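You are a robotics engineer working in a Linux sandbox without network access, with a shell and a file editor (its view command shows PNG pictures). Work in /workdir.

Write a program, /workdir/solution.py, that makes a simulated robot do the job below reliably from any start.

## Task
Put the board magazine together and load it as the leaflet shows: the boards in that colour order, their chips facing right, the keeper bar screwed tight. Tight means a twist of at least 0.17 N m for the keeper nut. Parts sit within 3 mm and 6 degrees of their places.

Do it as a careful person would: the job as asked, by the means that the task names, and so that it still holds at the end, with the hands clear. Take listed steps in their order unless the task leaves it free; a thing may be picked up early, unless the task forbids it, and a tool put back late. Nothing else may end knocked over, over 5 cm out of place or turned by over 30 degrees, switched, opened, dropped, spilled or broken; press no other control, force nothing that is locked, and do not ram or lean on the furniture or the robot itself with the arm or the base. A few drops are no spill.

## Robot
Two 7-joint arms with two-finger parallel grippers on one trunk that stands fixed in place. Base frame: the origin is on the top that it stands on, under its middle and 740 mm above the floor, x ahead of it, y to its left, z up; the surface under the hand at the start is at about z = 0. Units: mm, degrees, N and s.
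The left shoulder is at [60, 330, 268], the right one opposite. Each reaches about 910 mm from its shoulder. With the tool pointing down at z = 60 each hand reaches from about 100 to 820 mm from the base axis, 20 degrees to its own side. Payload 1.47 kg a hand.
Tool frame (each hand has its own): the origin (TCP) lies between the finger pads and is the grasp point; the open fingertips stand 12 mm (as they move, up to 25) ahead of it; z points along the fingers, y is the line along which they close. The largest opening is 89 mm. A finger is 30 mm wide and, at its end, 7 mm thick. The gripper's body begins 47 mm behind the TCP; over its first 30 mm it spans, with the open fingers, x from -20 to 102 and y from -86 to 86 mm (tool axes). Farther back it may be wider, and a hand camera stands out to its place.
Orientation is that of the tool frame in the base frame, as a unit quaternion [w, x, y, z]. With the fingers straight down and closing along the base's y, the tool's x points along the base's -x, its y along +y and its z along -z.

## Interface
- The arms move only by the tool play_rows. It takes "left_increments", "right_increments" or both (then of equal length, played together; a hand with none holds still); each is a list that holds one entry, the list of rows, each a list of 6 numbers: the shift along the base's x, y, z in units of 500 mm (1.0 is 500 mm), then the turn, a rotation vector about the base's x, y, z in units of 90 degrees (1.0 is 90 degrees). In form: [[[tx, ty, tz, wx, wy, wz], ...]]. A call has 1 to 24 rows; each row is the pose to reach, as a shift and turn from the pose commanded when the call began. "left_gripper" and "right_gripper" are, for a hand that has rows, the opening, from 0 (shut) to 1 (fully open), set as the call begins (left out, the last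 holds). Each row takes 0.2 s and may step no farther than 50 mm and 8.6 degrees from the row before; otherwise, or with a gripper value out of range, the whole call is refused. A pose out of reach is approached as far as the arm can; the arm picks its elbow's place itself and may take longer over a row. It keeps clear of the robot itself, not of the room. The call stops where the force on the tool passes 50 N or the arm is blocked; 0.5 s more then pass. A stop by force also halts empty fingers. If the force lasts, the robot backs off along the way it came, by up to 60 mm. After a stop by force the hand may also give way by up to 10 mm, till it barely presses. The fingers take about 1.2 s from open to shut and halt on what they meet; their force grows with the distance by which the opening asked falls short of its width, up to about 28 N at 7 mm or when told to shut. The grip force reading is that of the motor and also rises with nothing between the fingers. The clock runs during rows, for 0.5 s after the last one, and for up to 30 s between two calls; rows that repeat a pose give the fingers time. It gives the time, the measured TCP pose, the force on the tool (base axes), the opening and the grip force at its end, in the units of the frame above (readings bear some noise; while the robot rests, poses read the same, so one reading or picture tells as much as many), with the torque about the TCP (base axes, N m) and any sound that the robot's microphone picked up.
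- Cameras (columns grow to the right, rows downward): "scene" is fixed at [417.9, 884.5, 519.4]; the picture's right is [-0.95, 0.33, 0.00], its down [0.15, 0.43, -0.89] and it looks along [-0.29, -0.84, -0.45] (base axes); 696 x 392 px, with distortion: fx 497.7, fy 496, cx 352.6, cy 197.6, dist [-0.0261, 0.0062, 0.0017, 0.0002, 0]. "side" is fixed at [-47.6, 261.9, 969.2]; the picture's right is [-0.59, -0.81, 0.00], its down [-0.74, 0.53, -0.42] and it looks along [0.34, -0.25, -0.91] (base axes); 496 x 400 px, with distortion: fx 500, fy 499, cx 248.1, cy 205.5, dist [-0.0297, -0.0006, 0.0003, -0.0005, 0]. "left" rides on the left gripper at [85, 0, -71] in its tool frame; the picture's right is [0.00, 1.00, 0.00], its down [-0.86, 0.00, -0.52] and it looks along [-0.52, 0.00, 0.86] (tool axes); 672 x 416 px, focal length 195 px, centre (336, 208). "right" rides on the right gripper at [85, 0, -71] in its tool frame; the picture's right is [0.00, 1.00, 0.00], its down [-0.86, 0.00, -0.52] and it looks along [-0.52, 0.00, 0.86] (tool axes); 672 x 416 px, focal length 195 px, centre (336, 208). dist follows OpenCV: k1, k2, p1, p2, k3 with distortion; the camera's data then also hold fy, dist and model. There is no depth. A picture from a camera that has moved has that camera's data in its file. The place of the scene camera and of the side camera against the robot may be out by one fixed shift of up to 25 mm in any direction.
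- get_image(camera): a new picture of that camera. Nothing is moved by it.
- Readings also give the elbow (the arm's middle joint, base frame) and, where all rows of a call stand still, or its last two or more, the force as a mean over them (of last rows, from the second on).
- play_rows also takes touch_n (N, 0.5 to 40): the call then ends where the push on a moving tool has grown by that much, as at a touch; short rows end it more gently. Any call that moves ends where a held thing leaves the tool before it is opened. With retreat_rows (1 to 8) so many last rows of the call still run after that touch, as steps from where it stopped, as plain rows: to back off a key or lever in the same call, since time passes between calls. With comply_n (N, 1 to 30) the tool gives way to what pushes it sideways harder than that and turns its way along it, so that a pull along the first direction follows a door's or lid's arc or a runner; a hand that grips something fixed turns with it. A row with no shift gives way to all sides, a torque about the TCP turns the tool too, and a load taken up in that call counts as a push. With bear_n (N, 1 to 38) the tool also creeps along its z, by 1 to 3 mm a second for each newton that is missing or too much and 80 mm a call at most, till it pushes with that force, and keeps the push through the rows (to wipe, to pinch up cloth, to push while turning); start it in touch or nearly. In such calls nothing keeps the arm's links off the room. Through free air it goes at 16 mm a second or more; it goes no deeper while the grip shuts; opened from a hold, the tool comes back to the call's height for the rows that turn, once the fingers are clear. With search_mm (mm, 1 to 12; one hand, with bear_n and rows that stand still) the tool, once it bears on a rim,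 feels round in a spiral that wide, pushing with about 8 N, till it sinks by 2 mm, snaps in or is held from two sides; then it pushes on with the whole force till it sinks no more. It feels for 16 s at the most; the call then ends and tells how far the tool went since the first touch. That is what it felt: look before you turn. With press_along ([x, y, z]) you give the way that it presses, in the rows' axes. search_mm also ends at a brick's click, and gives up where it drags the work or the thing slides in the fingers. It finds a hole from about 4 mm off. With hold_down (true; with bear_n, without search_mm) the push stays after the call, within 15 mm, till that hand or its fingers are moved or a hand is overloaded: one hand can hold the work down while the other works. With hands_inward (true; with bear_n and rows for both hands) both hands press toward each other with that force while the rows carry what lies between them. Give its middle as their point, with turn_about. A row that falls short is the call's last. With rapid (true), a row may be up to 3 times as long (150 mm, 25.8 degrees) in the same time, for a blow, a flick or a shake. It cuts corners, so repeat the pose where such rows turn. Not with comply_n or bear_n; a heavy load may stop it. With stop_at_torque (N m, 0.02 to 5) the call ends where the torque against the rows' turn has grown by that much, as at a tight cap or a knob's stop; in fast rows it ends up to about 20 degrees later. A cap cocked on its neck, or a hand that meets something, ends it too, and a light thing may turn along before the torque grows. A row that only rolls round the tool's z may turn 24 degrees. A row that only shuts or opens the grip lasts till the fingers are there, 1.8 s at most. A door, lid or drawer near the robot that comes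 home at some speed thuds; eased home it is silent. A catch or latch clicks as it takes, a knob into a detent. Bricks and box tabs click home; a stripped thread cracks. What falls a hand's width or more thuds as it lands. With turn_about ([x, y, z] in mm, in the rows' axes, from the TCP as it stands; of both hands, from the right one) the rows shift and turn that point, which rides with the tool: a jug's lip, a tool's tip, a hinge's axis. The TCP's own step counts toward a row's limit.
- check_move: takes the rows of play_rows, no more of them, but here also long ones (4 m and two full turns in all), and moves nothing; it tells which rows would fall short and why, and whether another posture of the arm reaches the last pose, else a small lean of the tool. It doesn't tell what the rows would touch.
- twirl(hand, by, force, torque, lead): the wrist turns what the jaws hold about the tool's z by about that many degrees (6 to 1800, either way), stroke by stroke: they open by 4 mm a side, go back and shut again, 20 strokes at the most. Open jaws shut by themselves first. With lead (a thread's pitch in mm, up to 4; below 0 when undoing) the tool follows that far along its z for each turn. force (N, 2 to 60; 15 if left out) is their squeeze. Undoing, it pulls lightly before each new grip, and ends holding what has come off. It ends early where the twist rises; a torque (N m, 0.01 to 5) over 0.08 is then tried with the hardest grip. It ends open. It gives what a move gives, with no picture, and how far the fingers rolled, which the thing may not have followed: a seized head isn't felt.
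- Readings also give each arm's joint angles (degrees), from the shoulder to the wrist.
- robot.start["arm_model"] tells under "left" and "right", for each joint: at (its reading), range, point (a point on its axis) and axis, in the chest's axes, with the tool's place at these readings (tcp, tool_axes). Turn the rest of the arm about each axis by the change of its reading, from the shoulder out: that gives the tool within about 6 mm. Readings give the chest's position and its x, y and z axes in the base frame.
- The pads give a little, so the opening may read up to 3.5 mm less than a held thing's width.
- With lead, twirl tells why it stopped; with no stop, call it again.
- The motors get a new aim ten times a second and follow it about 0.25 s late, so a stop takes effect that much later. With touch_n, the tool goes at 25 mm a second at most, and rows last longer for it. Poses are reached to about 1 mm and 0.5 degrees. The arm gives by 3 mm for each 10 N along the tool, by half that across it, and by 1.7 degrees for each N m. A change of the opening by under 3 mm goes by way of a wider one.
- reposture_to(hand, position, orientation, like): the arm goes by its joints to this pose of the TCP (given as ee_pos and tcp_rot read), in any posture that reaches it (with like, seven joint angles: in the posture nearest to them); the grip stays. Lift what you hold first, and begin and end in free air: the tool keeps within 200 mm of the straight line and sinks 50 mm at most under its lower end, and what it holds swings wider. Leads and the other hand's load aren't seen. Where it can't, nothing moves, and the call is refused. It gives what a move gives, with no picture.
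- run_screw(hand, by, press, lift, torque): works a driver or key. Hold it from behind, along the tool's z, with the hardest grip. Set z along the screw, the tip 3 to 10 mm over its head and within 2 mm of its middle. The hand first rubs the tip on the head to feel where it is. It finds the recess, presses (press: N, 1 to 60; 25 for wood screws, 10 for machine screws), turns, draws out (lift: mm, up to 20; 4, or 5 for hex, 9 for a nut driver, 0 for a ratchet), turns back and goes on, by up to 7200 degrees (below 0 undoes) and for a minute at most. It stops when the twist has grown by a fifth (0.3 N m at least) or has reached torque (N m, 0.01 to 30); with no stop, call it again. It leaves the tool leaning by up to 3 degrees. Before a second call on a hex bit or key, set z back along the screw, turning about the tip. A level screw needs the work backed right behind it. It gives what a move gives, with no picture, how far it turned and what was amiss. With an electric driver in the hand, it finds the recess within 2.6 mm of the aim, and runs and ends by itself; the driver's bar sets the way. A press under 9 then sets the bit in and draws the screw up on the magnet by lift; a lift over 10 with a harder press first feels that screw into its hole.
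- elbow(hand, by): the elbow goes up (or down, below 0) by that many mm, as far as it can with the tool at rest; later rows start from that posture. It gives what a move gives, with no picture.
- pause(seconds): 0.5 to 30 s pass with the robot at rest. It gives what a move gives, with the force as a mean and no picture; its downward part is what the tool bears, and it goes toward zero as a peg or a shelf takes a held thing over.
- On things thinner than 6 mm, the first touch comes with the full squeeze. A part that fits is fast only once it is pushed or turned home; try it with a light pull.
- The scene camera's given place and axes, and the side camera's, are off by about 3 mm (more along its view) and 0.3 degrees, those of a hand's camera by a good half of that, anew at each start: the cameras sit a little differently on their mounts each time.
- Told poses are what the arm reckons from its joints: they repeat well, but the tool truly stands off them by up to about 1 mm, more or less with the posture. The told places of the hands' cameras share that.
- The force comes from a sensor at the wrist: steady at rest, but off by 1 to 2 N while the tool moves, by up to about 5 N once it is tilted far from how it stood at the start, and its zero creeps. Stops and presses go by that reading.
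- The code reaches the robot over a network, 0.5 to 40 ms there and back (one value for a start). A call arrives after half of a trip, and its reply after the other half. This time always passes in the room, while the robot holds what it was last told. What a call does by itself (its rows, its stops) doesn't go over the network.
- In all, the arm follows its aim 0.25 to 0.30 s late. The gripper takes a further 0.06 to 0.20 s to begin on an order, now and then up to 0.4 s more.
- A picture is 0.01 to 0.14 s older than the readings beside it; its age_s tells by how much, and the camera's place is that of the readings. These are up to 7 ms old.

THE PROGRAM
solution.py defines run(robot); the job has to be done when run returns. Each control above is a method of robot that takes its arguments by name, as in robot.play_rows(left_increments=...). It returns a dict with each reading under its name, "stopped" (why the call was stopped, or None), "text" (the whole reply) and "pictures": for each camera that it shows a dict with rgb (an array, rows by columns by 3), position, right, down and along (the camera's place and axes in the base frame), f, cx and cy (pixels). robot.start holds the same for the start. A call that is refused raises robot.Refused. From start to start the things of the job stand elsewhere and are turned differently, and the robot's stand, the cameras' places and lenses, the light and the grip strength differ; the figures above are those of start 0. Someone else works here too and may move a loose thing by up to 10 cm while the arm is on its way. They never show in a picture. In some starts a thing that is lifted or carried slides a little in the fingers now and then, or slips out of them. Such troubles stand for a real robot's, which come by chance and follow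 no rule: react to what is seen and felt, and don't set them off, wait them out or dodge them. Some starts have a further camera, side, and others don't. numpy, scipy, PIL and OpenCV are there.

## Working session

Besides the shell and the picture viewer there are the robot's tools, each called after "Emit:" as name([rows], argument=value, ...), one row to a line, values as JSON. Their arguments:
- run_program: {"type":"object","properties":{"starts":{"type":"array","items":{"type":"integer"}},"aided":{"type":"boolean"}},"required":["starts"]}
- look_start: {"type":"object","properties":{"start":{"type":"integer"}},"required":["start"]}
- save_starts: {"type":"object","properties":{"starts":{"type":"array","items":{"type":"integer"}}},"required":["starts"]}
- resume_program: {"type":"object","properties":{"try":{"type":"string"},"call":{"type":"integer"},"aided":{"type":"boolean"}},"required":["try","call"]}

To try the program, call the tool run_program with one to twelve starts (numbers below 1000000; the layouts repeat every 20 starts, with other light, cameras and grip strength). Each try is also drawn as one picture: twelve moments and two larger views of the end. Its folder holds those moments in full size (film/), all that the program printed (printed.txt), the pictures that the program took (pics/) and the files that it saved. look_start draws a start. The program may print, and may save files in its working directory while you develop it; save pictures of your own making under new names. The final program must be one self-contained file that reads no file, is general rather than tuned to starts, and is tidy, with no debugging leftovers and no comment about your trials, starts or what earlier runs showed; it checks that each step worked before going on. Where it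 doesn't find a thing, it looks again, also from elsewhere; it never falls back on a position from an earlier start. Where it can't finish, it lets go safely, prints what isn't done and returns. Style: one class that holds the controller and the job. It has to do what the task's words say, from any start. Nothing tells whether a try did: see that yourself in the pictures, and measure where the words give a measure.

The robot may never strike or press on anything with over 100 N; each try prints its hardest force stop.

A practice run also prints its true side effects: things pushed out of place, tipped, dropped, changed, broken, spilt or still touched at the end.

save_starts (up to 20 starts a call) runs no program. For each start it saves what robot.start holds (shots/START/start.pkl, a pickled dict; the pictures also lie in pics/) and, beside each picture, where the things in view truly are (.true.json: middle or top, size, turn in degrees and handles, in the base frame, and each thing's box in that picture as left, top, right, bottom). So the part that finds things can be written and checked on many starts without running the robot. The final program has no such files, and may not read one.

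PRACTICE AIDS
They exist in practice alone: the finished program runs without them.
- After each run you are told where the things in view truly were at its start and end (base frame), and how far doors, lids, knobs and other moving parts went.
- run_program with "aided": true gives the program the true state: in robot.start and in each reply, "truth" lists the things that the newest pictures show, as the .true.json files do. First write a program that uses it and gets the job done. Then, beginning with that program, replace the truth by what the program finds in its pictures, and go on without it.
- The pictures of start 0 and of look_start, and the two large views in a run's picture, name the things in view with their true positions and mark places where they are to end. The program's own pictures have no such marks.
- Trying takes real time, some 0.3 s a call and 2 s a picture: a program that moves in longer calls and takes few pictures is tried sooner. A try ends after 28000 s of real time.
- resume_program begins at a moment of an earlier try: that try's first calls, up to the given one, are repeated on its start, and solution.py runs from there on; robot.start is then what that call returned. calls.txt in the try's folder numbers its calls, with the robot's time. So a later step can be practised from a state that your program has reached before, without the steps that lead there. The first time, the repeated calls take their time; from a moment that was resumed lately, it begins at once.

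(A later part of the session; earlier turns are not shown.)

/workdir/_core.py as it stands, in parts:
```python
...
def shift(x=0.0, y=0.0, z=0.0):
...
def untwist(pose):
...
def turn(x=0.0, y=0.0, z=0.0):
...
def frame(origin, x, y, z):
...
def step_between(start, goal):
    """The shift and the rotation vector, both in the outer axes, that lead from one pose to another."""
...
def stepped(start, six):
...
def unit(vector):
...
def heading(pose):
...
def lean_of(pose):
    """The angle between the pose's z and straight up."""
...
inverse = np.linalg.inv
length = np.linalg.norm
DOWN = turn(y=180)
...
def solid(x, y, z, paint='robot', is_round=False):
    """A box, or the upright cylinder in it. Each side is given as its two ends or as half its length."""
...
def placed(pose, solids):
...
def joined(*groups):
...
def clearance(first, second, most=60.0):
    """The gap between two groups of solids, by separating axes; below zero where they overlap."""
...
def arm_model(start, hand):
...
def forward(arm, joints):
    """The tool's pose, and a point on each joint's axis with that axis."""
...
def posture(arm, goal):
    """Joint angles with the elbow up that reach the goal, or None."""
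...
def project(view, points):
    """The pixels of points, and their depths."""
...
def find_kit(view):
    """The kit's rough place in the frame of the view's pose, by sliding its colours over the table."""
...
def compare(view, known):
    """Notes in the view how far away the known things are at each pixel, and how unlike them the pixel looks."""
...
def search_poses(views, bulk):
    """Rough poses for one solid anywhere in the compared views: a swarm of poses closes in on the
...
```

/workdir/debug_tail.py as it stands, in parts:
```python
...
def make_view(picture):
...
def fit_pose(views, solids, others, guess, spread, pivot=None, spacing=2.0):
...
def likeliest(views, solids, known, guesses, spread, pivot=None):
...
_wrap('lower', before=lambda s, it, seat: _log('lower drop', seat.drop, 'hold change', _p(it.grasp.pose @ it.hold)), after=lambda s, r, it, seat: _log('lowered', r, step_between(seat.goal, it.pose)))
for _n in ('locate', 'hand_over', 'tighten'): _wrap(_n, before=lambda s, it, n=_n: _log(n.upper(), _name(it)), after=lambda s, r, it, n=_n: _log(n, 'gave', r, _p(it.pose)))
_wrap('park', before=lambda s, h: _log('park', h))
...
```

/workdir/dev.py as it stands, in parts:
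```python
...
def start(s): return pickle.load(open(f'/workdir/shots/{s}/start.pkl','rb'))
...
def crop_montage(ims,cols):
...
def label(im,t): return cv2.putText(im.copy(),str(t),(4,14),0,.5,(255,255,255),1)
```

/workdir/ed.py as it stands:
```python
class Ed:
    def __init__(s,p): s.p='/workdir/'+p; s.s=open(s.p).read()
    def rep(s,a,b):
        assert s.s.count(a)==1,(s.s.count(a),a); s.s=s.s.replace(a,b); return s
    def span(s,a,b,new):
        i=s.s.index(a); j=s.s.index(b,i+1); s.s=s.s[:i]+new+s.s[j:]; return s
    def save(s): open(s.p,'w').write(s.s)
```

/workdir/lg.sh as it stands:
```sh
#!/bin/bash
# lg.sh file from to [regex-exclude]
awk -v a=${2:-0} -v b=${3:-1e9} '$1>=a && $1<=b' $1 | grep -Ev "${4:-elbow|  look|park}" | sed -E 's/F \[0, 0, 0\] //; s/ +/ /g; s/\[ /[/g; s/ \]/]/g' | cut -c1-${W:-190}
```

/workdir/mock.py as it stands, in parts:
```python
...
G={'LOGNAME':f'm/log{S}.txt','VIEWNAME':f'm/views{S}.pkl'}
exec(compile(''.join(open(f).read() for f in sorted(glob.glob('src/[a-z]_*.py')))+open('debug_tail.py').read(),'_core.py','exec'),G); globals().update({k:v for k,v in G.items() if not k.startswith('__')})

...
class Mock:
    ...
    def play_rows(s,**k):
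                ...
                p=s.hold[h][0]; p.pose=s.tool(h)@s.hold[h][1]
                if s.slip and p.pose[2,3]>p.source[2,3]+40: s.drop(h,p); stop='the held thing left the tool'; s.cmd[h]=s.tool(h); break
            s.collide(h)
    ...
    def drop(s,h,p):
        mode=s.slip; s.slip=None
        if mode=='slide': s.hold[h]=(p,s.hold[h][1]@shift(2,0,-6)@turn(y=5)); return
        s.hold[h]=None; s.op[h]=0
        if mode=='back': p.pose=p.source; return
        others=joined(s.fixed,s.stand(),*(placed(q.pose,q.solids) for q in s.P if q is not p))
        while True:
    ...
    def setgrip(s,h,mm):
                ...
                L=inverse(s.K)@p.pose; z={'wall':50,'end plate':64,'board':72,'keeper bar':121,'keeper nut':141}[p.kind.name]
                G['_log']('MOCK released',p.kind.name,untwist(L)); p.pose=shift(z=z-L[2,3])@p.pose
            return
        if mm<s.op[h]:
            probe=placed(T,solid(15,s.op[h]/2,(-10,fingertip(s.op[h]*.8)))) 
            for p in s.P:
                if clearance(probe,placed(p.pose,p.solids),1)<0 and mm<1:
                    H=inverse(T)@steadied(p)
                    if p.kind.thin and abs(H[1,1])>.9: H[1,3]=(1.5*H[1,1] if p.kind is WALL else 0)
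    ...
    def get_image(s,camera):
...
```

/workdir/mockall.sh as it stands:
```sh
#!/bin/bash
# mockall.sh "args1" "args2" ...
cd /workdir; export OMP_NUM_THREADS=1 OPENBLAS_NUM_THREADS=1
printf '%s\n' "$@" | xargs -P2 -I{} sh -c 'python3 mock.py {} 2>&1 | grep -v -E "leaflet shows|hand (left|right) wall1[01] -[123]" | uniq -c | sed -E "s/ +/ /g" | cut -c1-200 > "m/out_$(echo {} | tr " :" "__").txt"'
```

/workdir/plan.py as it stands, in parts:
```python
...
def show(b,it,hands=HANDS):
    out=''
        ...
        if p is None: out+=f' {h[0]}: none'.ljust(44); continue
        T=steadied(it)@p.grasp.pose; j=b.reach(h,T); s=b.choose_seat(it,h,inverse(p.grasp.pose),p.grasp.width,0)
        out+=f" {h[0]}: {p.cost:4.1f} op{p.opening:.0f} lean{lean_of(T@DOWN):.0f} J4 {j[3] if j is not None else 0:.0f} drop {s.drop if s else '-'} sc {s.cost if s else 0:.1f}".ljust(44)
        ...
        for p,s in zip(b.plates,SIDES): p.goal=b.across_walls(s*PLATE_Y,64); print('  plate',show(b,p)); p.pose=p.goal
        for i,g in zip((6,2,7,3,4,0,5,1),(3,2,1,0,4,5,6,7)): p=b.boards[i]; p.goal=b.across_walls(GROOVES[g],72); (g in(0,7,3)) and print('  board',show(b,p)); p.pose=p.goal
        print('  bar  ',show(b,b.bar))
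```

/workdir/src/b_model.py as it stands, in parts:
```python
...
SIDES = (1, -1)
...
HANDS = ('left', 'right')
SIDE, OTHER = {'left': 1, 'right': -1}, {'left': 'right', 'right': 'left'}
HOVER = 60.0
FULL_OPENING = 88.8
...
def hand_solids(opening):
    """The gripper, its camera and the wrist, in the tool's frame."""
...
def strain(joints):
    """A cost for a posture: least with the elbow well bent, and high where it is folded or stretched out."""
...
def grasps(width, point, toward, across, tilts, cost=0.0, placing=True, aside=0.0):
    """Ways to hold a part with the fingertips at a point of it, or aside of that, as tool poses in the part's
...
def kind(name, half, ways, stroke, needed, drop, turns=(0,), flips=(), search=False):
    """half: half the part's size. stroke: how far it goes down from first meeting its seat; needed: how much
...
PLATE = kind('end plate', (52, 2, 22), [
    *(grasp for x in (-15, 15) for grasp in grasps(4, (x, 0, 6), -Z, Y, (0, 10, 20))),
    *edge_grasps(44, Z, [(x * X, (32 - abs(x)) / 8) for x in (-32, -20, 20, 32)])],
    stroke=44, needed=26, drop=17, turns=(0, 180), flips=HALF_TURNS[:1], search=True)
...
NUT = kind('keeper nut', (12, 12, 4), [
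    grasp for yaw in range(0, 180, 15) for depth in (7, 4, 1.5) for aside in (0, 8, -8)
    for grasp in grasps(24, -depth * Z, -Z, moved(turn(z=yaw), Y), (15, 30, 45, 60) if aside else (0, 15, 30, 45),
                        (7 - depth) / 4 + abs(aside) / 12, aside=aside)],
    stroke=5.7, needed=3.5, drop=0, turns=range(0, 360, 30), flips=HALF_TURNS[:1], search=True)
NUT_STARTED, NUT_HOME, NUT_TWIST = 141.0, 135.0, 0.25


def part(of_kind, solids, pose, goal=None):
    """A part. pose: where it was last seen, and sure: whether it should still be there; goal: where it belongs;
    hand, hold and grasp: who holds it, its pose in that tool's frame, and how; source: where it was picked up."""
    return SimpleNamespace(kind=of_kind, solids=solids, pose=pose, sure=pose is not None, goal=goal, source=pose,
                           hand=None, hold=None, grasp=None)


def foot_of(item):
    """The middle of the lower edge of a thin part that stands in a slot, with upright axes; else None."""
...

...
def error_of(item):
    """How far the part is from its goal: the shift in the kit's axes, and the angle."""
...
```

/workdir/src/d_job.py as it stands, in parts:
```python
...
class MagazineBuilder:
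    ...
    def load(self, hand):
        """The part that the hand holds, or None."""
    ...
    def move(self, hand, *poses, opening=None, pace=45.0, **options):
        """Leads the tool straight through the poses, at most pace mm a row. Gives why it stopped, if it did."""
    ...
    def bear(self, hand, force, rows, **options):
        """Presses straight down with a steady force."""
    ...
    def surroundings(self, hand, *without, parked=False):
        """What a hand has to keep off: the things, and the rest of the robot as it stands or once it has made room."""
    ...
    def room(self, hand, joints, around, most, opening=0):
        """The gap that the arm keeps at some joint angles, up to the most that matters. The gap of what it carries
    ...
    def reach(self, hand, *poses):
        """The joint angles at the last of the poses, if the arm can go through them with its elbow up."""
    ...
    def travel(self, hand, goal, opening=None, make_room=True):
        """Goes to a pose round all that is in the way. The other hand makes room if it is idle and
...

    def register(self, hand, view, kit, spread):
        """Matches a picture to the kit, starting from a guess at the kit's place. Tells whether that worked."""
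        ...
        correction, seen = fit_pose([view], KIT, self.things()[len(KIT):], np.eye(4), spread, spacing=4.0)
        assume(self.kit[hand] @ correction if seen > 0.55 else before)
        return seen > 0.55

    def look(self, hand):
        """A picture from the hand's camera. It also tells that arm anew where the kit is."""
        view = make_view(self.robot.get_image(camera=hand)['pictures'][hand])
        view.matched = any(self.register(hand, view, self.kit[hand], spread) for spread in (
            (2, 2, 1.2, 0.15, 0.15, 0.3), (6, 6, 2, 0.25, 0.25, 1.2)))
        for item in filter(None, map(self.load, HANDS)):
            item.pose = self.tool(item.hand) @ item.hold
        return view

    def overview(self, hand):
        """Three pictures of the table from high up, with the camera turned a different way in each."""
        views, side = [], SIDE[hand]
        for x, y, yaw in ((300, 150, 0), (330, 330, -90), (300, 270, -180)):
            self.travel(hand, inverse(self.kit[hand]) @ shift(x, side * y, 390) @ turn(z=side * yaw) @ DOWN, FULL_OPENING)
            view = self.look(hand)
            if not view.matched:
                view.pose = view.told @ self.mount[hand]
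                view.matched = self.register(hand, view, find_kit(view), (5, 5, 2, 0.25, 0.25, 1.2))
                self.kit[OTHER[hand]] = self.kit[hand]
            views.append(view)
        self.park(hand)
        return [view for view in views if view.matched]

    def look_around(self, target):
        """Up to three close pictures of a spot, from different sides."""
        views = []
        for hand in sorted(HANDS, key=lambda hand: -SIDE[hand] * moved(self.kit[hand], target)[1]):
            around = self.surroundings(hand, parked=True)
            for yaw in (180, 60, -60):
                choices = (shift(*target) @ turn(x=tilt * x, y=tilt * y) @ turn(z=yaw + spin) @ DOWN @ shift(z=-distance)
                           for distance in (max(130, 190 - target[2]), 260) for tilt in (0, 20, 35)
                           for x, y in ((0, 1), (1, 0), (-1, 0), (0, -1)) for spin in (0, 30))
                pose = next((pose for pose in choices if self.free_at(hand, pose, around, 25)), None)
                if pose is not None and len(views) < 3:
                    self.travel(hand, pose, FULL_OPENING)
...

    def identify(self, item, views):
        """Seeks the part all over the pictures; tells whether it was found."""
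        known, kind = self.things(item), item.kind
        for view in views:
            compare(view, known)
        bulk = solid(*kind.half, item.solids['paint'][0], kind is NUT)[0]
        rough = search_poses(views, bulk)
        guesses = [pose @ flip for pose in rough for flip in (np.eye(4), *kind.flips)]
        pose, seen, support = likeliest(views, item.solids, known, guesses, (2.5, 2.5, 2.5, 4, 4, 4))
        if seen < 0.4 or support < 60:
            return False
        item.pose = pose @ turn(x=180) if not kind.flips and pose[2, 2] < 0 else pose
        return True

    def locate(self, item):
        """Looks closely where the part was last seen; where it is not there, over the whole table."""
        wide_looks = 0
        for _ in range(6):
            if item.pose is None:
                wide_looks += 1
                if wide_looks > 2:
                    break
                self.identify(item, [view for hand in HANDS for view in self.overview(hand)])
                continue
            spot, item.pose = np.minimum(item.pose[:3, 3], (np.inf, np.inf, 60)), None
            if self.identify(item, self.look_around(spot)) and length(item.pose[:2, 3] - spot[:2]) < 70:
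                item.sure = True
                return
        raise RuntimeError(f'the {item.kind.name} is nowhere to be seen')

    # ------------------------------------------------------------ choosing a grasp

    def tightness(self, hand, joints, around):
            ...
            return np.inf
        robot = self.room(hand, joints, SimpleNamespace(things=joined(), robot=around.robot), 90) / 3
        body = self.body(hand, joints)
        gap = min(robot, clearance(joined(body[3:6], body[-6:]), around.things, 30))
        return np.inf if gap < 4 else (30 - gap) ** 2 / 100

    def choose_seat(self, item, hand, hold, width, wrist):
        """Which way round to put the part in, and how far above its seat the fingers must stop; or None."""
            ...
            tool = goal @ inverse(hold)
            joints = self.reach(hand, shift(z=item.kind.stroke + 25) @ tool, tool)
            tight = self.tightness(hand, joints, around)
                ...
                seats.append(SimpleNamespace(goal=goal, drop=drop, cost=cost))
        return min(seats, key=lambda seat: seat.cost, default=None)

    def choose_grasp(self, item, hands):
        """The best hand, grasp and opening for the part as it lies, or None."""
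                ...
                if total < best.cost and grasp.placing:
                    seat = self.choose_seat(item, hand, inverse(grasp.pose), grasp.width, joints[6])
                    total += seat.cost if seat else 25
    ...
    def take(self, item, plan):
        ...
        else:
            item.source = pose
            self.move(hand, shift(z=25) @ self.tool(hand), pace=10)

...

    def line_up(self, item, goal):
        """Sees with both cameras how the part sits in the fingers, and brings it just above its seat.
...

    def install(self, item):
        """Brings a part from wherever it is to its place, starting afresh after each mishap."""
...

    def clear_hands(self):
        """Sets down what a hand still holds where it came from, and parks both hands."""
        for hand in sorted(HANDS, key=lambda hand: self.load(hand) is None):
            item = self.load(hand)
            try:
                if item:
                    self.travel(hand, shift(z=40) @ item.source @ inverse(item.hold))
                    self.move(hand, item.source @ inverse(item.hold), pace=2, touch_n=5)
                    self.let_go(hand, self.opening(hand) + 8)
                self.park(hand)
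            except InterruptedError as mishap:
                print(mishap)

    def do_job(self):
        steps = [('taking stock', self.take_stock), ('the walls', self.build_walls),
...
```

```bash
cd /workdir; python3 - <<'E'
from ed import Ed
e=Ed('src/b_model.py')
e.rep("""    *(grasp for x in (-15, 15) for grasp in grasps(4, (x, 0, 6), -Z, Y, (0, 10, 20))),
""","""    *(grasp for x, tilts in ((15, (0,)), (7, (15, 22)), (0, (22, 30, 38))) for s in SIDES[:1 + bool(x)]
      for grasp in grasps(4, (s * x, 0, 6), -Z, Y, tilts)),
""")
e.save()
e=Ed('src/d_job.py')
e.span("            joints = self.reach(hand, shift(z=item.kind.stroke + 25) @ tool, tool)","        return min(seats",'''            if lean_of(tool @ DOWN) > 55:
                continue
            gaps = [clearance(placed(shift(z=z) @ tool, gripper), around.things, 2) for z in range(item.kind.drop + 25)]
            drop = max((z + 1 for z, gap in enumerate(gaps) if gap < 0.7), default=0)
            joints = self.reach(hand, shift(z=item.kind.stroke + 25) @ tool, shift(z=drop) @ tool)
            tight = self.tightness(hand, joints, around)
            if drop <= item.kind.drop and tight < np.inf:
                cost = drop / 6 + abs(joints[6] - wrist) / 150 + strain(joints) + tight
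                seats.append(SimpleNamespace(goal=goal, drop=drop, cost=cost))
''')
e.rep("""        robot = self.room(hand, joints, SimpleNamespace(things=joined(), robot=around.robot), 90) / 3
        body = self.body(hand, joints)
        gap = min(robot, clearance(joined(body[3:6], body[-6:]), around.things, 30))
        return np.inf if gap < 4 else (30 - gap) ** 2 / 100
""","""        body = self.body(hand, joints)
        robot = self.room(hand, joints, SimpleNamespace(things=joined(), robot=around.robot), 90) / 3
        things = clearance(joined(body[3:6], body[-6:]), around.things, 30)
        return np.inf if robot < 4 or things < 1 else (30 - robot) ** 2 / 100 + (30 - things) ** 2 / 200
""")
e.save()
E
sed -i 's/(g in(0,7,3)) and/(g in(0,)) and/' plan.py; time python3 plan.py | grep -v wall
```

```text
layout 0 (np.float64(234.0), np.float64(120.0))
  plate  l: none                                     r: 14.7 op22 lean0 J4 52 drop 0 sc 4.2     
  plate  l:  8.4 op22 lean0 J4 128 drop 0 sc 3.9     r:  8.1 op22 lean0 J4 172 drop 0 sc 3.9    
  board  l:  4.8 op25 lean0 J4 159 drop 10 sc 3.4    r: none                                    
  bar    l:  8.6 op33 lean15 J4 144 drop 5 sc 1.6    r:  8.6 op33 lean15 J4 106 drop 5 sc 1.4   
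layout 2 (np.float64(234.0), np.float64(70.0))
  plate  l: none                                     r: 10.2 op22 lean0 J4 87 drop 0 sc 3.9     
  plate  l:  8.5 op22 lean0 J4 117 drop 0 sc 3.8     r: 10.4 op14 lean22 J4 159 drop 0 sc 2.9   
  board  l:  4.2 op25 lean0 J4 161 drop 10 sc 2.7    r: 11.8 op25 lean20 J4 46 drop 13 sc 2.9   
  bar    l:  8.3 op33 lean15 J4 138 drop 5 sc 1.5    r:  8.2 op33 lean15 J4 116 drop 5 sc 1.2   
layout 3 (np.float64(234.0), np.float64(20.0))
  plate  l: 27.0 op8 lean22 J4 174 drop 15 sc 4.2    r:  8.8 op22 lean0 J4 102 drop 0 sc 3.7    
  plate  l:  8.5 op22 lean0 J4 104 drop 0 sc 3.6     r: 10.7 op14 lean22 J4 167 drop 0 sc 3.1   
  board  l:  4.0 op25 lean0 J4 161 drop 10 sc 2.6    r:  6.0 op25 lean0 J4 53 drop 10 sc 2.5    
  bar    l:  8.0 op33 lean15 J4 131 drop 5 sc 1.3    r:  8.0 op33 lean15 J4 125 drop 5 sc 1.2   
layout 5 (np.float64(284.0), np.float64(70.0))
  plate  l: 17.0 op8 lean15 J4 178 drop 0 sc 3.0     r:  9.4 op22 lean0 J4 83 drop 0 sc 3.9     
  plate  l:  8.4 op22 lean0 J4 113 drop 0 sc 3.6     r:  8.3 op22 lean0 J4 173 drop 0 sc 3.9    
  board  l:  3.8 op25 lean0 J4 151 drop 10 sc 2.5    r: none                                    
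  bar    l:  8.0 op33 lean15 J4 130 drop 5 sc 1.4    r:  8.5 op33 lean15 J4 108 drop 5 sc 1.4   
layout 6 (np.float64(284.0), np.float64(20.0))
  plate  l: 14.9 op8 lean15 J4 172 drop 0 sc 3.0     r:  8.9 op22 lean0 J4 98 drop 0 sc 3.7     
  plate  l:  8.6 op22 lean0 J4 101 drop 0 sc 3.6     r: 10.5 op14 lean22 J4 162 drop 0 sc 3.0   
  board  l:  3.7 op25 lean0 J4 151 drop 10 sc 2.5    r:  7.6 op25 lean10 J4 53 drop 12 sc 2.8   
  bar    l:  8.0 op33 lean15 J4 123 drop 5 sc 1.2    r:  8.1 op33 lean15 J4 117 drop 5 sc 1.2   
layout 7 (np.float64(234.0), np.float64(170.0))
  plate  l: none                                     r: 20.1 op8 lean15 J4 73 drop 0 sc 3.7     
  plate  l:  8.7 op22 lean0 J4 138 drop 0 sc 4.1     r:  7.0 op22 lean0 J4 164 drop 0 sc 3.7    
  board  l:  5.2 op25 lean10 J4 147 drop 12 sc 2.9   r: none                                    
  bar    l:  8.7 op33 lean15 J4 149 drop 5 sc 1.8    r:  9.1 op33 lean15 J4 95 drop 5 sc 1.6    
layout 11 (np.float64(284.0), np.float64(120.0))
  plate  l: 38.5 op22 lean22 J4 177 drop - sc 0.0    r: 10.1 op22 lean0 J4 62 drop 0 sc 4.2     
  plate  l:  8.3 op22 lean0 J4 124 drop 0 sc 3.8     r:  7.1 op22 lean0 J4 166 drop 0 sc 3.7    
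  board  l:  3.8 op25 lean0 J4 150 drop 10 sc 2.6    r: none                                    
  bar    l:  8.2 op33 lean15 J4 135 drop 5 sc 1.5    r:  8.9 op33 lean15 J4 98 drop 5 sc 1.5    
layout 16 (np.float64(284.0), np.float64(170.0))
  plate  l: 12.2 op22 lean15 J4 174 drop 0 sc 3.1    r: 17.1 op8 lean15 J4 67 drop 0 sc 3.8     
  plate  l:  8.5 op22 lean0 J4 134 drop 0 sc 3.9     r:  6.9 op22 lean0 J4 159 drop 0 sc 3.5    
  board  l:  3.8 op25 lean0 J4 148 drop 10 sc 2.6    r: none                                    
  bar    l:  8.4 op33 lean15 J4 140 drop 5 sc 1.7    r:  9.4 op33 lean15 J4 86 drop 5 sc 1.7    
real	0m33.974s
user	0m34.013s
sys	0m0.051s
```

```bash
cd /workdir; python3 - <<'E'
from ed import Ed
e=Ed('src/b_model.py')
e.rep("""      for grasp in grasps(4, (s * x, 0, 6), -Z, Y, tilts)),
""","""      for depth in (16, 12) for grasp in grasps(4, (s * x, 0, 22 - depth), -Z, Y, tilts, x / 15 + 12 - 0.75 * depth)),
""")
e.rep("""NUT_STARTED, NUT_HOME, NUT_TWIST = 141.0, 135.0, 0.25
""","""NUT_STARTED, NUT_HOME, NUT_TWIST = 141.0, 135.0, 0.25
HOLDER = SimpleNamespace(stroke=12, needed=7, drop=5)
""")
e.span("def part(of_kind","def foot_of",'''def part(of_kind, solids, pose, goal=None):
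    """A part. pose: where it was last seen, and sure: whether it should still be there; store: its place in the kit;
    goal: its place in the magazine; hand, hold and grasp: who holds it, its pose in that tool's frame, and how."""
    return SimpleNamespace(kind=of_kind, solids=solids, pose=pose, sure=pose is not None, store=pose, goal=goal,
                           hand=None, hold=None, grasp=None)


''')
e.save()
e=Ed('src/d_job.py')
e.span("    def choose_seat(self","    def choose_grasp",'''    def choose_seat(self, item, hand, grasp, hold, wrist, goals=None, fit=None):
        """Which way round to put the part in, and how far above its seat the fingers must stop; or None.
        Other goals than its place in the magazine come with their own stroke, needed depth and drop."""
        around, gripper, seats = self.surroundings(hand, item, parked=True), hand_solids(grasp.width + 6), []
        fit = fit or item.kind
        for goal in goals or [item.goal @ turn(z=yaw) for yaw in item.kind.turns]:
            tool = goal @ inverse(hold)
            if lean_of(tool @ DOWN) > 55:
                continue
            gaps = [clearance(placed(shift(z=z) @ tool, gripper), around.things, 2) for z in range(fit.drop + 25)]
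            drop = max((z + 1 for z, gap in enumerate(gaps) if gap < 0.7), default=0)
            joints = self.reach(hand, shift(z=fit.stroke + 25) @ tool, shift(z=drop) @ tool)
            tight = self.tightness(hand, joints, around)
            if drop <= fit.drop and tight < np.inf:
                cost = drop / 6 + abs(joints[6] - wrist) / 150 + strain(joints) + tight + lean_of(goal) / 5
                seats.append(SimpleNamespace(goal=goal, drop=drop, cost=cost, stroke=fit.stroke, needed=fit.needed))
        return min(seats, key=lambda seat: seat.cost, default=None)

''')
e.rep("seat = self.choose_seat(item, hand, inverse(grasp.pose), grasp.width, joints[6])","seat = self.choose_seat(item, hand, grasp, inverse(grasp.pose), joints[6])")
e.rep("""            item.source = pose
""","")
e.span("    def line_up(self","    def install(self",'''    def line_up(self, item, seat):
        """Sees with both cameras how the part sits in the fingers, and brings it just above its seat.
        The pads leave it free only to slide and turn between them."""
        hand, kind = item.hand, item.kind
        for gap in (10, 6, 6):
            views, pads = self.look_with_both(), self.tool(hand) @ shift(z=15)
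            near, far = (fit_pose(views, item.solids, self.things(item), item.pose,
                                  (free, 0.7, free, 0.12 if kind.thin else 1, free, 0.12), pads) for free in (1.5, 6))
            pose, seen = far if far[1] > near[1] + 0.08 else near
            if seen < 0.35:
                raise InterruptedError(f'the {kind.name} cannot be made out in the fingers')
            item.pose, item.hold = pose, inverse(self.tool(hand)) @ pose
            self.move(hand, shift(z=seat.stroke + gap) @ seat.goal @ inverse(item.hold), pace=12)
            error = step_between(seat.goal, pose)
            if gap < 10 and length(error[:2]) < 1.2 and length(error[3:]) < (4 if kind is NUT else 1):
                return

    def lower(self, item, seat):
        """Lets the part down into its seat, and tells whether it went in. A thin part that catches is first
        shifted the way the rim pushes it; after that the hand feels for the seat in a spiral."""
        hand, kind = item.hand, item.kind
        remedies = ['shift'] * 2 * kind.thin + ['feel'] * 2 * kind.search
        bottom, over = seat.drop or -3, seat.goal @ inverse(item.hold)

        def height():
            return item.pose[2, 3] - seat.goal[2, 3]

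        for _ in range(8):
            if not self.move(hand, shift(z=bottom) @ over, pace=2, touch_n=5):
                return True
            caught = height()
            if caught > seat.drop + 1.5:
                self.bear(hand, 8, 4)
            if height() < seat.drop + 1.5:
                return True
            if caught - height() > 1.5:
                continue
            if height() < seat.stroke - seat.needed or not remedies:
                break
            if remedies.pop(0) == 'shift':
                across = (self.kit[hand] @ seat.goal)[:3, 1] @ self.reading[hand + '_contact_force']
                over = shift(*np.sign(across) * 0.8 * seat.goal[:3, 1]) @ over
                self.move(hand, shift(z=height() + 4) @ over)
            else:
                self.bear(hand, 10, 2, search_mm=3)
                over = shift(z=-height()) @ self.tool(hand)
        return height() < seat.stroke - seat.needed

    def deliver(self, item, goals=None, fit=None):
        """Carries the part to a seat, lowers it and lets go. Gives the tool's pose then, or None if, the way
        the part is held, it cannot be brought to any seat."""
        hand, kind = item.hand, item.kind
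        seat = self.choose_seat(item, hand, item.grasp, item.hold, self.joints(hand)[6], goals, fit)
        if seat:
            self.travel(hand, shift(z=seat.stroke + 25) @ seat.goal @ inverse(item.hold))
            face = heading(self.tool(hand)) + 90 * (kind is NUT)
            self.station(OTHER[hand], shift(*seat.goal[:3, 3] + seat.stroke * Z) @ turn(z=face))
            self.line_up(item, seat)
            seat = self.choose_seat(item, hand, item.grasp, item.hold, 0, [seat.goal], fit)
        if seat is None:
            return None
        if not self.lower(item, seat):
            self.move(hand, shift(z=seat.stroke + 15) @ self.tool(hand), pace=10)
            raise InterruptedError(f'the {kind.name} did not go in')
        release = self.tool(hand)
        self.let_go(hand, item.grasp.width + 6)
        item.pose = shift(z=0.3 * (item.pose - seat.goal)[2, 3]) @ seat.goal
        self.inspect(item)
        return release

    def inspect(self, item):
        """Measures how the part stands after it was let go."""
        views = self.look_with_both()
        item.pose, seen = fit_pose(views, item.solids, self.things(item), item.pose, (1, 0.7, 5, 1.2, 2, 0.5))
        item.sure = seen > 0.35

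    def set_down(self, item):
        """Puts a part back in its place in the kit; a nut on an empty rack, as nearly upright as can be."""
        if item.kind is NUT:
            turns = [turn(z=yaw) @ turn(y=lean) @ DOWN @ item.hold
                     for yaw in range(0, 360, 45) for lean in (-54, -30, 0, 30, 54)]
            goals = [frame((86, 240 * side, 30), *pose[:3, :3].T) for side in SIDES for pose in turns]
        else:
            goals = [item.store, item.store @ turn(z=180)]
        if self.deliver(item, goals, HOLDER) is None:
            raise RuntimeError(f'the {item.kind.name} cannot be set down')
        item.sure = False

    def put_in(self, item):
        """Puts the held part in, and presses it home if it stays high. If it is held badly, gets a new hold."""
        hand = item.hand
        if not item.grasp.placing:
            return self.hand_over(item)
        release = self.deliver(item)
        if release is None:
            return self.set_down(item)
        offset, angle = error_of(item)
        if item.sure and item.kind is not NUT and offset[2] > 1.5 and length(offset[:2]) < 4 and angle < 10:
            self.move(hand, shift(z=45) @ release, opening=0)
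            self.bear(hand, 10, 20)
            self.move(hand, release @ shift(z=-HOVER), pace=15)
            self.inspect(item)

''')
e.span("    def clear_hands(self","    def do_job",'''    def clear_hands(self):
        """Sets down what a hand still holds, and parks both hands."""
        for hand in sorted(HANDS, key=lambda hand: self.load(hand) is None):
            for _ in range(3):
                try:
                    if self.load(hand):
                        self.set_down(self.load(hand))
                    self.park(hand)
                    break
                except (RuntimeError, InterruptedError) as trouble:
                    print(trouble)

''')
e.span("    def identify(self","    # ------------------------------------------------------------ choosing",'''    def identify(self, item, views):
        """Seeks the part all over the pictures, and in its places; tells whether it was found."""
        known, kind = self.things(item), item.kind
        for view in views:
            compare(view, known)
        bulk = solid(*kind.half, item.solids['paint'][0], kind is NUT)[0]
        guesses = [pose @ flip for pose in search_poses(views, bulk) for flip in (np.eye(4), *kind.flips)]
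        guesses += [pose for pose in (item.store, item.goal) if pose is not None]
        pose, seen, support = likeliest(views, item.solids, known, guesses, (2.5, 2.5, 2.5, 4, 4, 4))
        if seen < 0.4 or support < 60:
            return False
        item.pose = pose @ turn(x=180) if not kind.flips and pose[2, 2] < 0 else pose
        return True

    def locate(self, item):
        """Looks closely where the part was last seen; where it is not there, over the whole table."""
        wide_looks = 0
        for _ in range(6):
            if item.pose is None:
                wide_looks += 1
                if wide_looks > 2:
                    break
                self.identify(item, [view for hand in HANDS for view in self.overview(hand)])
                continue
            spot, item.pose = np.minimum(item.pose[:3, 3], (np.inf, np.inf, 60)), None
            if self.identify(item, self.look_around(spot)) and length(item.pose[:2, 3] - spot[:2]) < 70:
                item.sure = True
                return
        raise RuntimeError(f'the {item.kind.name} is nowhere to be seen')

''')
e.span("    def look(self","    def look_around",'''    def look(self, hand):
        """A picture from the hand's camera. It also tells that arm anew where the kit is."""
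        view = make_view(self.robot.get_image(camera=hand)['pictures'][hand])
        view.matched = any(self.register(hand, view, self.kit[hand], spread) for spread in (
            (2, 2, 1.2, 0.15, 0.15, 0.3), (6, 6, 2, 0.25, 0.25, 1.2)))
        if not view.matched and view.pose[2, 3] > 150:
            self.seek_kit(hand, view)
        for item in filter(None, map(self.load, HANDS)):
            item.pose = self.tool(item.hand) @ item.hold
        return view

    def seek_kit(self, hand, view):
        """Seeks the kit all over the picture. What does not stand on it stays where it is."""
        before = self.kit[hand]
        view.pose = view.told @ self.mount[hand]
        view.matched = self.register(hand, view, find_kit(view), (5, 5, 2, 0.25, 0.25, 1.2), 0.65)
        change = inverse(self.kit[hand]) @ before
        self.kit[OTHER[hand]] = self.kit[OTHER[hand]] @ inverse(change)
        self.leaflet = placed(change, self.leaflet)
        for item in self.parts:
            if item.pose is not None and item.pose[2, 3] < 14:
                item.pose = change @ item.pose

    def overview(self, hand):
        """Three pictures of the table from high up, with the camera turned a different way in each."""
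        views, side = [], SIDE[hand]
        for x, y, yaw in ((300, 150, 0), (330, 330, -90), (300, 270, -180)):
            pose = shift(x, side * y, 390) @ turn(z=side * yaw) @ DOWN
            self.travel(hand, inverse(self.kit[hand]) @ pose, FULL_OPENING)
            views.append(self.look(hand))
        self.park(hand)
        return [view for view in views if view.matched]

''')
e.rep("def register(self, hand, view, kit, spread):","def register(self, hand, view, kit, spread, least=0.55):")
e.rep("""if seen > 0.55 else before)
        return seen > 0.55""","""if seen > least else before)
        return seen > least""")
e.save()
e=Ed('mock.py')
e.rep("if mode=='back': p.pose=p.source; return","if mode=='back': p.pose=p.source; return\n        if mode in('rim','up'): p.pose=shift(*p.source[:2,3]+(10,10),p.source[2,3]+(2 if mode=='rim' else -6))@turn(z=rng.uniform(0,360))@turn(x=90 if mode=='rim' else 180); return")
e.rep("if mode=='slide': s.hold[h]=(p,s.hold[h][1]@shift(2,0,-6)@turn(y=5)); return","if mode=='slide': s.hold[h]=(p,s.hold[h][1]@shift(2,0,-6)@turn(y=5)); return\n        if mode=='swing': s.hold[h]=(p,shift(z=18)@turn(y=25*np.sign(s.hold[h][1][0,3]))@shift(z=-18)@s.hold[h][1]); return")
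e.rep("G['_log']('MOCK released',p.kind.name,untwist(L)); p.pose=shift(z=z-L[2,3])@p.pose","""G['_log']('MOCK released',p.kind.name,untwist(L))
                if abs(L[1,3])>150:
                    z={'wall':44,'end plate':30,'board':52,'keeper bar':20,'keeper nut':30}[p.kind.name]
                    if p.kind is NUT:
                        le=lean_of(L); to=0 if le<30 else 45 if le<70 else 90 if le<110 else 180; ax=unit(np.cross(Z,L[:3,2])); z={0:30,45:31.4,90:32,180:24}[to]
                        p.pose=stepped(p.pose,np.r_[0,0,0,ax*(to-le)])
                p.pose=shift(z=z-L[2,3])@p.pose""")
e.save()
e=Ed('plan.py'); e.rep("b.choose_seat(it,h,inverse(p.grasp.pose),p.grasp.width,0)","b.choose_seat(it,h,p.grasp,inverse(p.grasp.pose),0)"); e.save()
e=Ed('debug_tail.py'); e.rep("('locate', 'hand_over', 'tighten')","('locate', 'hand_over', 'tighten', 'set_down')"); e.save()
E
sed -i 's/uniq -c |/grep -v -E "hand (left|right) fixed -1" | uniq -c |/' mockall.sh
time ./mockall.sh 7 '8 3:swing 15:up' '9 4:back 7:flat' '10 14:rim 2:flat' '12 3:flat 14:flat' '13 13:flat 15:flat'; tail m/out_7.txt m/out_8_* m/out_9_* m/out_10_* m/out_12_* m/out_13_*
```

```text
==> m/out_7.txt <==
 1 MOCK 70 hand right wall10 -4.0 [137.9 -0.4 100.6]
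 15 the right hand has no free way; trying again
 1 stopped, as the board could not be put in. Not done: the boards, the keeper bar, the keeper nuts
 1 7 sim 332 real 62 pictures 56

==> m/out_8_3_swing_15_up.txt <==
 1 the right arm did not get there: the held thing left the tool; trying again
 1 stopped, as the end plate cannot be set down. Not done: the end plates, the boards, the keeper bar, the keeper nuts
 3 the end plate cannot be set down
 1 8 sim 146 real 27 pictures 26

==> m/out_9_4_back_7_flat.txt <==
 1 the end plate slipped out; trying again
 1 MOCK 264 dropped board 263.5999999999957 [ 155.8 -213.7 27. 81.3 -45.9 -45.9]
 1 the board slipped out; trying again
 1 the right hand has no free way; trying again
 1 MOCK 710 hand left other -1.1 [ 17.5 92.8 213.4]
 1 the magazine is built, loaded and screwed tight
 1 9 sim 1139 real 163 pictures 138

==> m/out_10_14_rim_2_flat.txt <==
 1 MOCK 100 dropped wall 100.10000000000066 [155.7 66.9 29. 58.9 -83.4 -83.4]
 1 the wall slipped out; trying again
 1 stopped, as the wall cannot be passed to the other hand. Not done: the walls, the end plates, the boards, the keeper bar, the keeper nuts
 3 the wall cannot be set down
 1 10 sim 172 real 48 pictures 27

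==> m/out_12_3_flat_14_flat.txt <==
 1 MOCK 129 dropped end plate 128.6000000000009 [ -58.8 225.4 22. -35.3 -106.1 106.1]
 1 the end plate slipped out; trying again
 12 the right hand has no free way; trying again
 1 stopped, as the end plate could not be put in. Not done: the end plates, the boards, the keeper bar, the keeper nuts
 3 the end plate cannot be set down
 1 12 sim 185 real 129 pictures 26

==> m/out_13_13_flat_15_flat.txt <==
 1 MOCK 521 dropped keeper bar 521.3999999999871 [137.5 29.3 24. 0. 0. -70. ]
 1 the keeper bar slipped out; trying again
 1 MOCK 635 dropped keeper nut 634.7000000000044 [-19.4 381.8 10.5 0. 0. -27.4]
 1 the keeper nut slipped out; trying again
 1 the magazine is built, loaded and screwed tight
 1 13 sim 1167 real 149 pictures 138
real	5m40.598s
user	9m28.449s
sys	0m3.499s
```

```bash
cd /workdir; sed -i "s/s.drop(h,p); stop='the held thing left the tool'; s.cmd\[h\]=s.tool(h); break/s.drop(h,p)\n                if not s.hold[h]: stop='the held thing left the tool'; s.cmd[h]=s.tool(h); break/" mock.py
grep -E "take|noroute" m/log7.txt | tail -4 | sed -E 's/ +/ /g' | cut -c1-300; echo; W=230 ./lg.sh m/log8.txt 125 150 "  look|play_|repos" | head; echo;  W=230 ./lg.sh m/log10.txt 100 180 "  look|play_|repos|park" | head -20; echo; W=300 ./lg.sh m/log12.txt 128 190 "  look|play_|repos|park" | head -14
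```

```text
 299.2 58 noroute right from [ 46.1 -279.8 126.6] to [ -0.1 54.7 204.6] [ 50. -22. -5. 157. -2. 45. 47.] room 6.3 piece 0 vs beige [56. 0. 4.] 20 | [73. 23. 0. 91. 0. 66. 73.] room 8.6 piece 0 vs beige [56. 0. 4.] 20 |
 299.2 58 noroute right from [ 46.1 -279.8 126.6] to [ -0.1 54.7 204.6] [ 50. -22. -5. 157. -2. 45. 47.] room 6.3 piece 0 vs beige [56. 0. 4.] 20 | [73. 23. 0. 91. 0. 66. 73.] room 8.6 piece 0 vs beige [56. 0. 4.] 20 |
 299.2 59 noroute right from [ 46.1 -279.8 126.6] to [ -0.1 54.7 204.6] [ 50. -22. -5. 157. -2. 45. 47.] room 6.3 piece 0 vs beige [56. 0. 4.] 20 | [73. 23. 0. 91. 0. 66. 73.] room 8.6 piece 0 vs beige [56. 0. 4.] 20 |
 299.2 59 noroute right from [ 46.1 -279.8 126.6] to [ -0.1 54.7 204.6] [ 50. -22. -5. 157. -2. 45. 47.] room 6.3 piece 0 vs beige [56. 0. 4.] 20 | [73. 23. 0. 91. 0. 66. 73.] room 8.6 piece 0 vs beige [56. 0. 4.] 20 |

 127.7 25 park left
 138.8 26 fit <genexpr> 2 0.37 moved [4.2 -0.2 2.4 -0. -5.3 -0.] at [3.7 96.3 135. -0.1 -5.4 -0.2]
 138.8 26 fit <genexpr> 2 0.88 moved [3. -0.2 8.5 0.1 -24.4 -0.] at [2.5 96.2 141.1 -0. -24.5 -0.1]
 140.3 27 fit <genexpr> 2 1.0 moved [-0. -0. -0.9 0. -0.5 -0.] at [-0.1 95.2 117.6 0.1 -0.5 0.1]
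 140.3 27 fit <genexpr> 2 1.0 moved [-0. -0. -1. 0. -0.5 -0.] at [-0.1 95.2 117.6 0.1 -0.5 0.1]
 141.2 27 SET_DOWN plate2
 141.2 27 !! set_down the end plate cannot be set down
 141.2 27 SET_DOWN plate2
 141.2 27 !! set_down the end plate cannot be set down
 141.2 27 SET_DOWN plate2

 100.6 19 !! call the wall slipped out
 100.6 19 LOCATE wall1
 127.1 32 likeliest 3 14 [155.7 67. 28.9 58.9 -83.1 -83.5] lean 90 0.99 23340
 127.1 32 locate gave None [155.7 67. 28.9 58.9 -83.1 -83.5]
 127.1 32 take wall1 left cost 26.5 op 88.8 w 72 tip [-36. -6. 0.] z [-0. 0. -10.] x [-3.3 -9.4 -0.]
 136.7 33 likeliest 1 1 [155.6 66.7 29.1 58.8 -83.2 -83.5] lean 90 1.0 20750
 140.5 33 MOCK gripped wall [36.3 -0.3 11.] 3
 142.5 33 HAND_OVER wall1
 156.3 37 likeliest 2 4 [95.5 -179.3 260.3 -0.2 179.7 0.5] lean 180 0.87 -5916
 163.9 40 likeliest 2 4 [95.2 -179.3 260.4 0.2 -0.1 0.1] lean 0 0.89 -6179
 165.6 44 likeliest 2 4 [96.6 -179. 259.9 -0. 0. -0.] lean 0 0.89 -6095
 167.3 47 likeliest 2 4 [95.8 -179.7 260.5 -0.1 -0.1 -0.2] lean 0 0.88 -5837
 167.3 48 !! hand_over the wall cannot be passed to the other hand
 167.3 48 SET_DOWN wall1
 167.3 48 !! set_down the wall cannot be set down
 167.3 48 SET_DOWN wall1
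 167.3 48 !! set_down the wall cannot be set down
 167.3 48 SET_DOWN wall1
 167.3 48 !! set_down the wall cannot be set down

 128.2 26 MOCK dropped end plate 128.6000000000009 [-58.8 225.4 22. -35.3 -106.1 106.1]
 129.1 26 !! call the end plate slipped out
 129.1 26 LOCATE plate2
 162.8 39 likeliest 3 6 [-58.8 225.5 22.1 86.6 -28.7 -28.8] lean 90 1.0 7798
 162.8 39 locate gave None [-58.8 225.5 22.1 86.6 -28.7 -28.8]
 162.8 40 take plate2 right cost 33.6 op 62 w 44 tip [32. -1.5 0.] z [-0. -0. -10.] x [8. -6. -0.]
 179.8 41 likeliest 1 1 [-58.8 225.4 21.8 86.5 -28.8 -28.9] lean 90 1.0 3490
 183.4 41 MOCK gripped end plate [-31.8 -0. 21.5] 4
 185.4 41 HAND_OVER plate2
 185.4 45 noroute right from [-32.6 206.5 68.2] to [63.5 -32.5 260.] [77. 40. 0. 87. 0. 53. 114.] room 8.0 piece 16 vs red [46. 194.3 89.8] 19.4 | [42. -15. -11. 160. 116. 71. 119.] room 30 piece 0 vs beige [56. 0. 4.] 20 |
 185.4 49 noroute right from [-32.6 206.5 68.2] to [63.5 -32.5 260.] [77. 40. 0. 87. 0. 53. 114.] room 8.0 piece 16 vs red [46. 194.3 89.8] 19.4 | [42. -15. -11. 160. 116. 71. 119.] room 30 piece 0 vs beige [56. 0. 4.] 20 |
 185.4 49 !! hand_over the right hand has no free way
 185.4 49 HAND_OVER plate2
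 185.4 52 noroute right from [-32.6 206.5 68.2] to [63.5 -32.5 260.] [77. 40. 0. 87. 0. 53. 114.] room 8.0 piece 16 vs red [46. 194.3 89.8] 19.4 | [42. -15. -11. 160. 116. 71. 119.] room 30 piece 0 vs beige [56. 0. 4.] 20 |
```

```bash
cd /workdir; cat > t11.py <<'E'
from dev import *
st=start(0)
for h in HANDS:
    arm=arm_model(st,h)
    for J in ([30,-35,0,70,0,55,0],[40,-30,0,60,0,60,0],[45,-40,0,80,0,50,0],[45,-35,0,75,0,70,0]):
        T,p,a=forward(arm,np.array(J,float)); print(h,J,T[:3,3],T[:3,2],T[:3,0],'elbow',p[3],'wrist',p[5],posture(arm,T))
E
python3 t11.py
```

```text
left [30, -35, 0, 70, 0, 55, 0] [280.53 202.69 939.24] [ 0.87 -0.5  -0.  ] [ 0. -0.  1.] elbow [-48.36 392.7  538.25] wrist [ 66.83 326.21 863.21] [ 31.58 -34.99  -0.22  69.98  -1.71  55.02   0.85]
left [40, -30, 0, 60, 0, 60, 0] [251.35 169.42 959.47] [ 0.77 -0.64 -0.  ] [ 0. -0.  1.] elbow [-17.46 395.12 548.13] wrist [ 62.35 328.18 883.44] [ 161.62  -30.71    2.3    56.53 -120.5   104.88   21.42]
left [45, -40, 0, 80, 0, 50, 0] [243.36 146.6  914.48] [ 0.71 -0.71 -0.  ] [ 0. -0.  1.] elbow [-44.8  434.92 526.32] wrist [ 68.92 321.22 838.45] [ 45.77 -39.99  -0.12  79.99  -0.88  50.01   0.49]
left [45, -35, 0, 75, 0, 70, 0] [267.54 122.43 837.41] [ 0.66 -0.66 -0.34] [ 0.24 -0.24  0.94] elbow [-28.49 418.61 538.25] wrist [ 85.23 304.91 850.38] [ 45.13 -34.99  -0.03  74.99  -0.12  70.01   0.06]
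right [30, -35, 0, 70, 0, 55, 0] [ 280.58 -202.35  939.31] [0.87 0.5  0.  ] [-0. -0.  1.] elbow [ -48.25 -392.28  538.28] wrist [  66.97 -325.83  863.26] [ 30.91 -34.99  -0.13  69.99  -0.98  55.01   0.49]
right [40, -30, 0, 60, 0, 60, 0] [ 251.41 -169.08  959.53] [0.77 0.64 0.  ] [-0. -0.  1.] elbow [ -17.35 -394.69  548.15] wrist [  62.49 -327.77  883.48] [ 168.86  -30.71    2.63   57.07 -127.66  107.95   19.72]
right [45, -40, 0, 80, 0, 50, 0] [ 243.43 -146.25  914.56] [0.71 0.71 0.  ] [-0. -0.  1.] elbow [ -44.7  -434.48  526.36] wrist [  69.06 -320.81  838.51] [ 45.43 -39.99  -0.07  79.99  -0.49  50.01   0.27]
right [45, -35, 0, 75, 0, 70, 0] [ 267.62 -122.06  837.51] [ 0.66  0.66 -0.34] [0.24 0.24 0.94] elbow [ -28.39 -418.17  538.28] wrist [  85.37 -304.5   850.43] [ 45.07 -34.99  -0.01  74.99  -0.06  70.01   0.03]
```

View /workdir/start0/pics/000_scene.png

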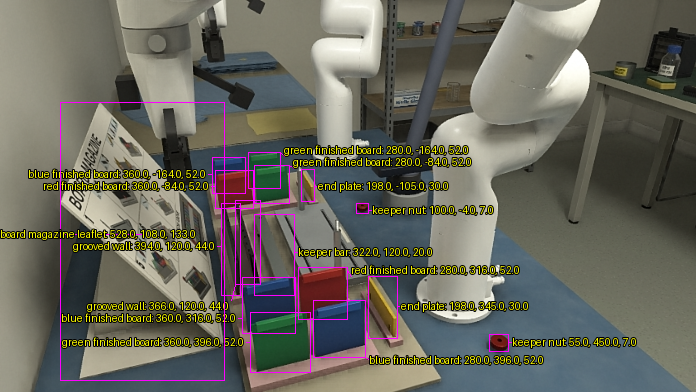

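```bash
cd /workdir; cat > t11.py <<'E'
from dev import *
ims=[]
for s in (1,2,3,5,6,7,11,16,19):
    p=start(s)['pictures']['scene']; im=p['rgb'][:,:,::-1].copy()
    C=frame(*(np.array(p[k],float) for k in ('position','right','down','along')))
    v=SimpleNamespace(pose=C,focal=p['f'],centre=np.array([p['cx'],p['cy']]))
    for x,col in ((600,(0,255,0)),(700,(0,255,255)),(800,(0,0,255))):
        a,d=project(v,np.array([[x,y,0.] for y in range(-900,600,25)]))
        for q in a[d>50]: cv2.circle(im,tuple(int(k) for k in q),1,col,-1)
    ims.append(label(cv2.resize(im,None,fx=.72,fy=.72,interpolation=cv2.INTER_AREA),s))
cv2.imwrite('v/a.png',crop_montage(ims,3))
E
python3 t11.py
```

```text
(no output)
```

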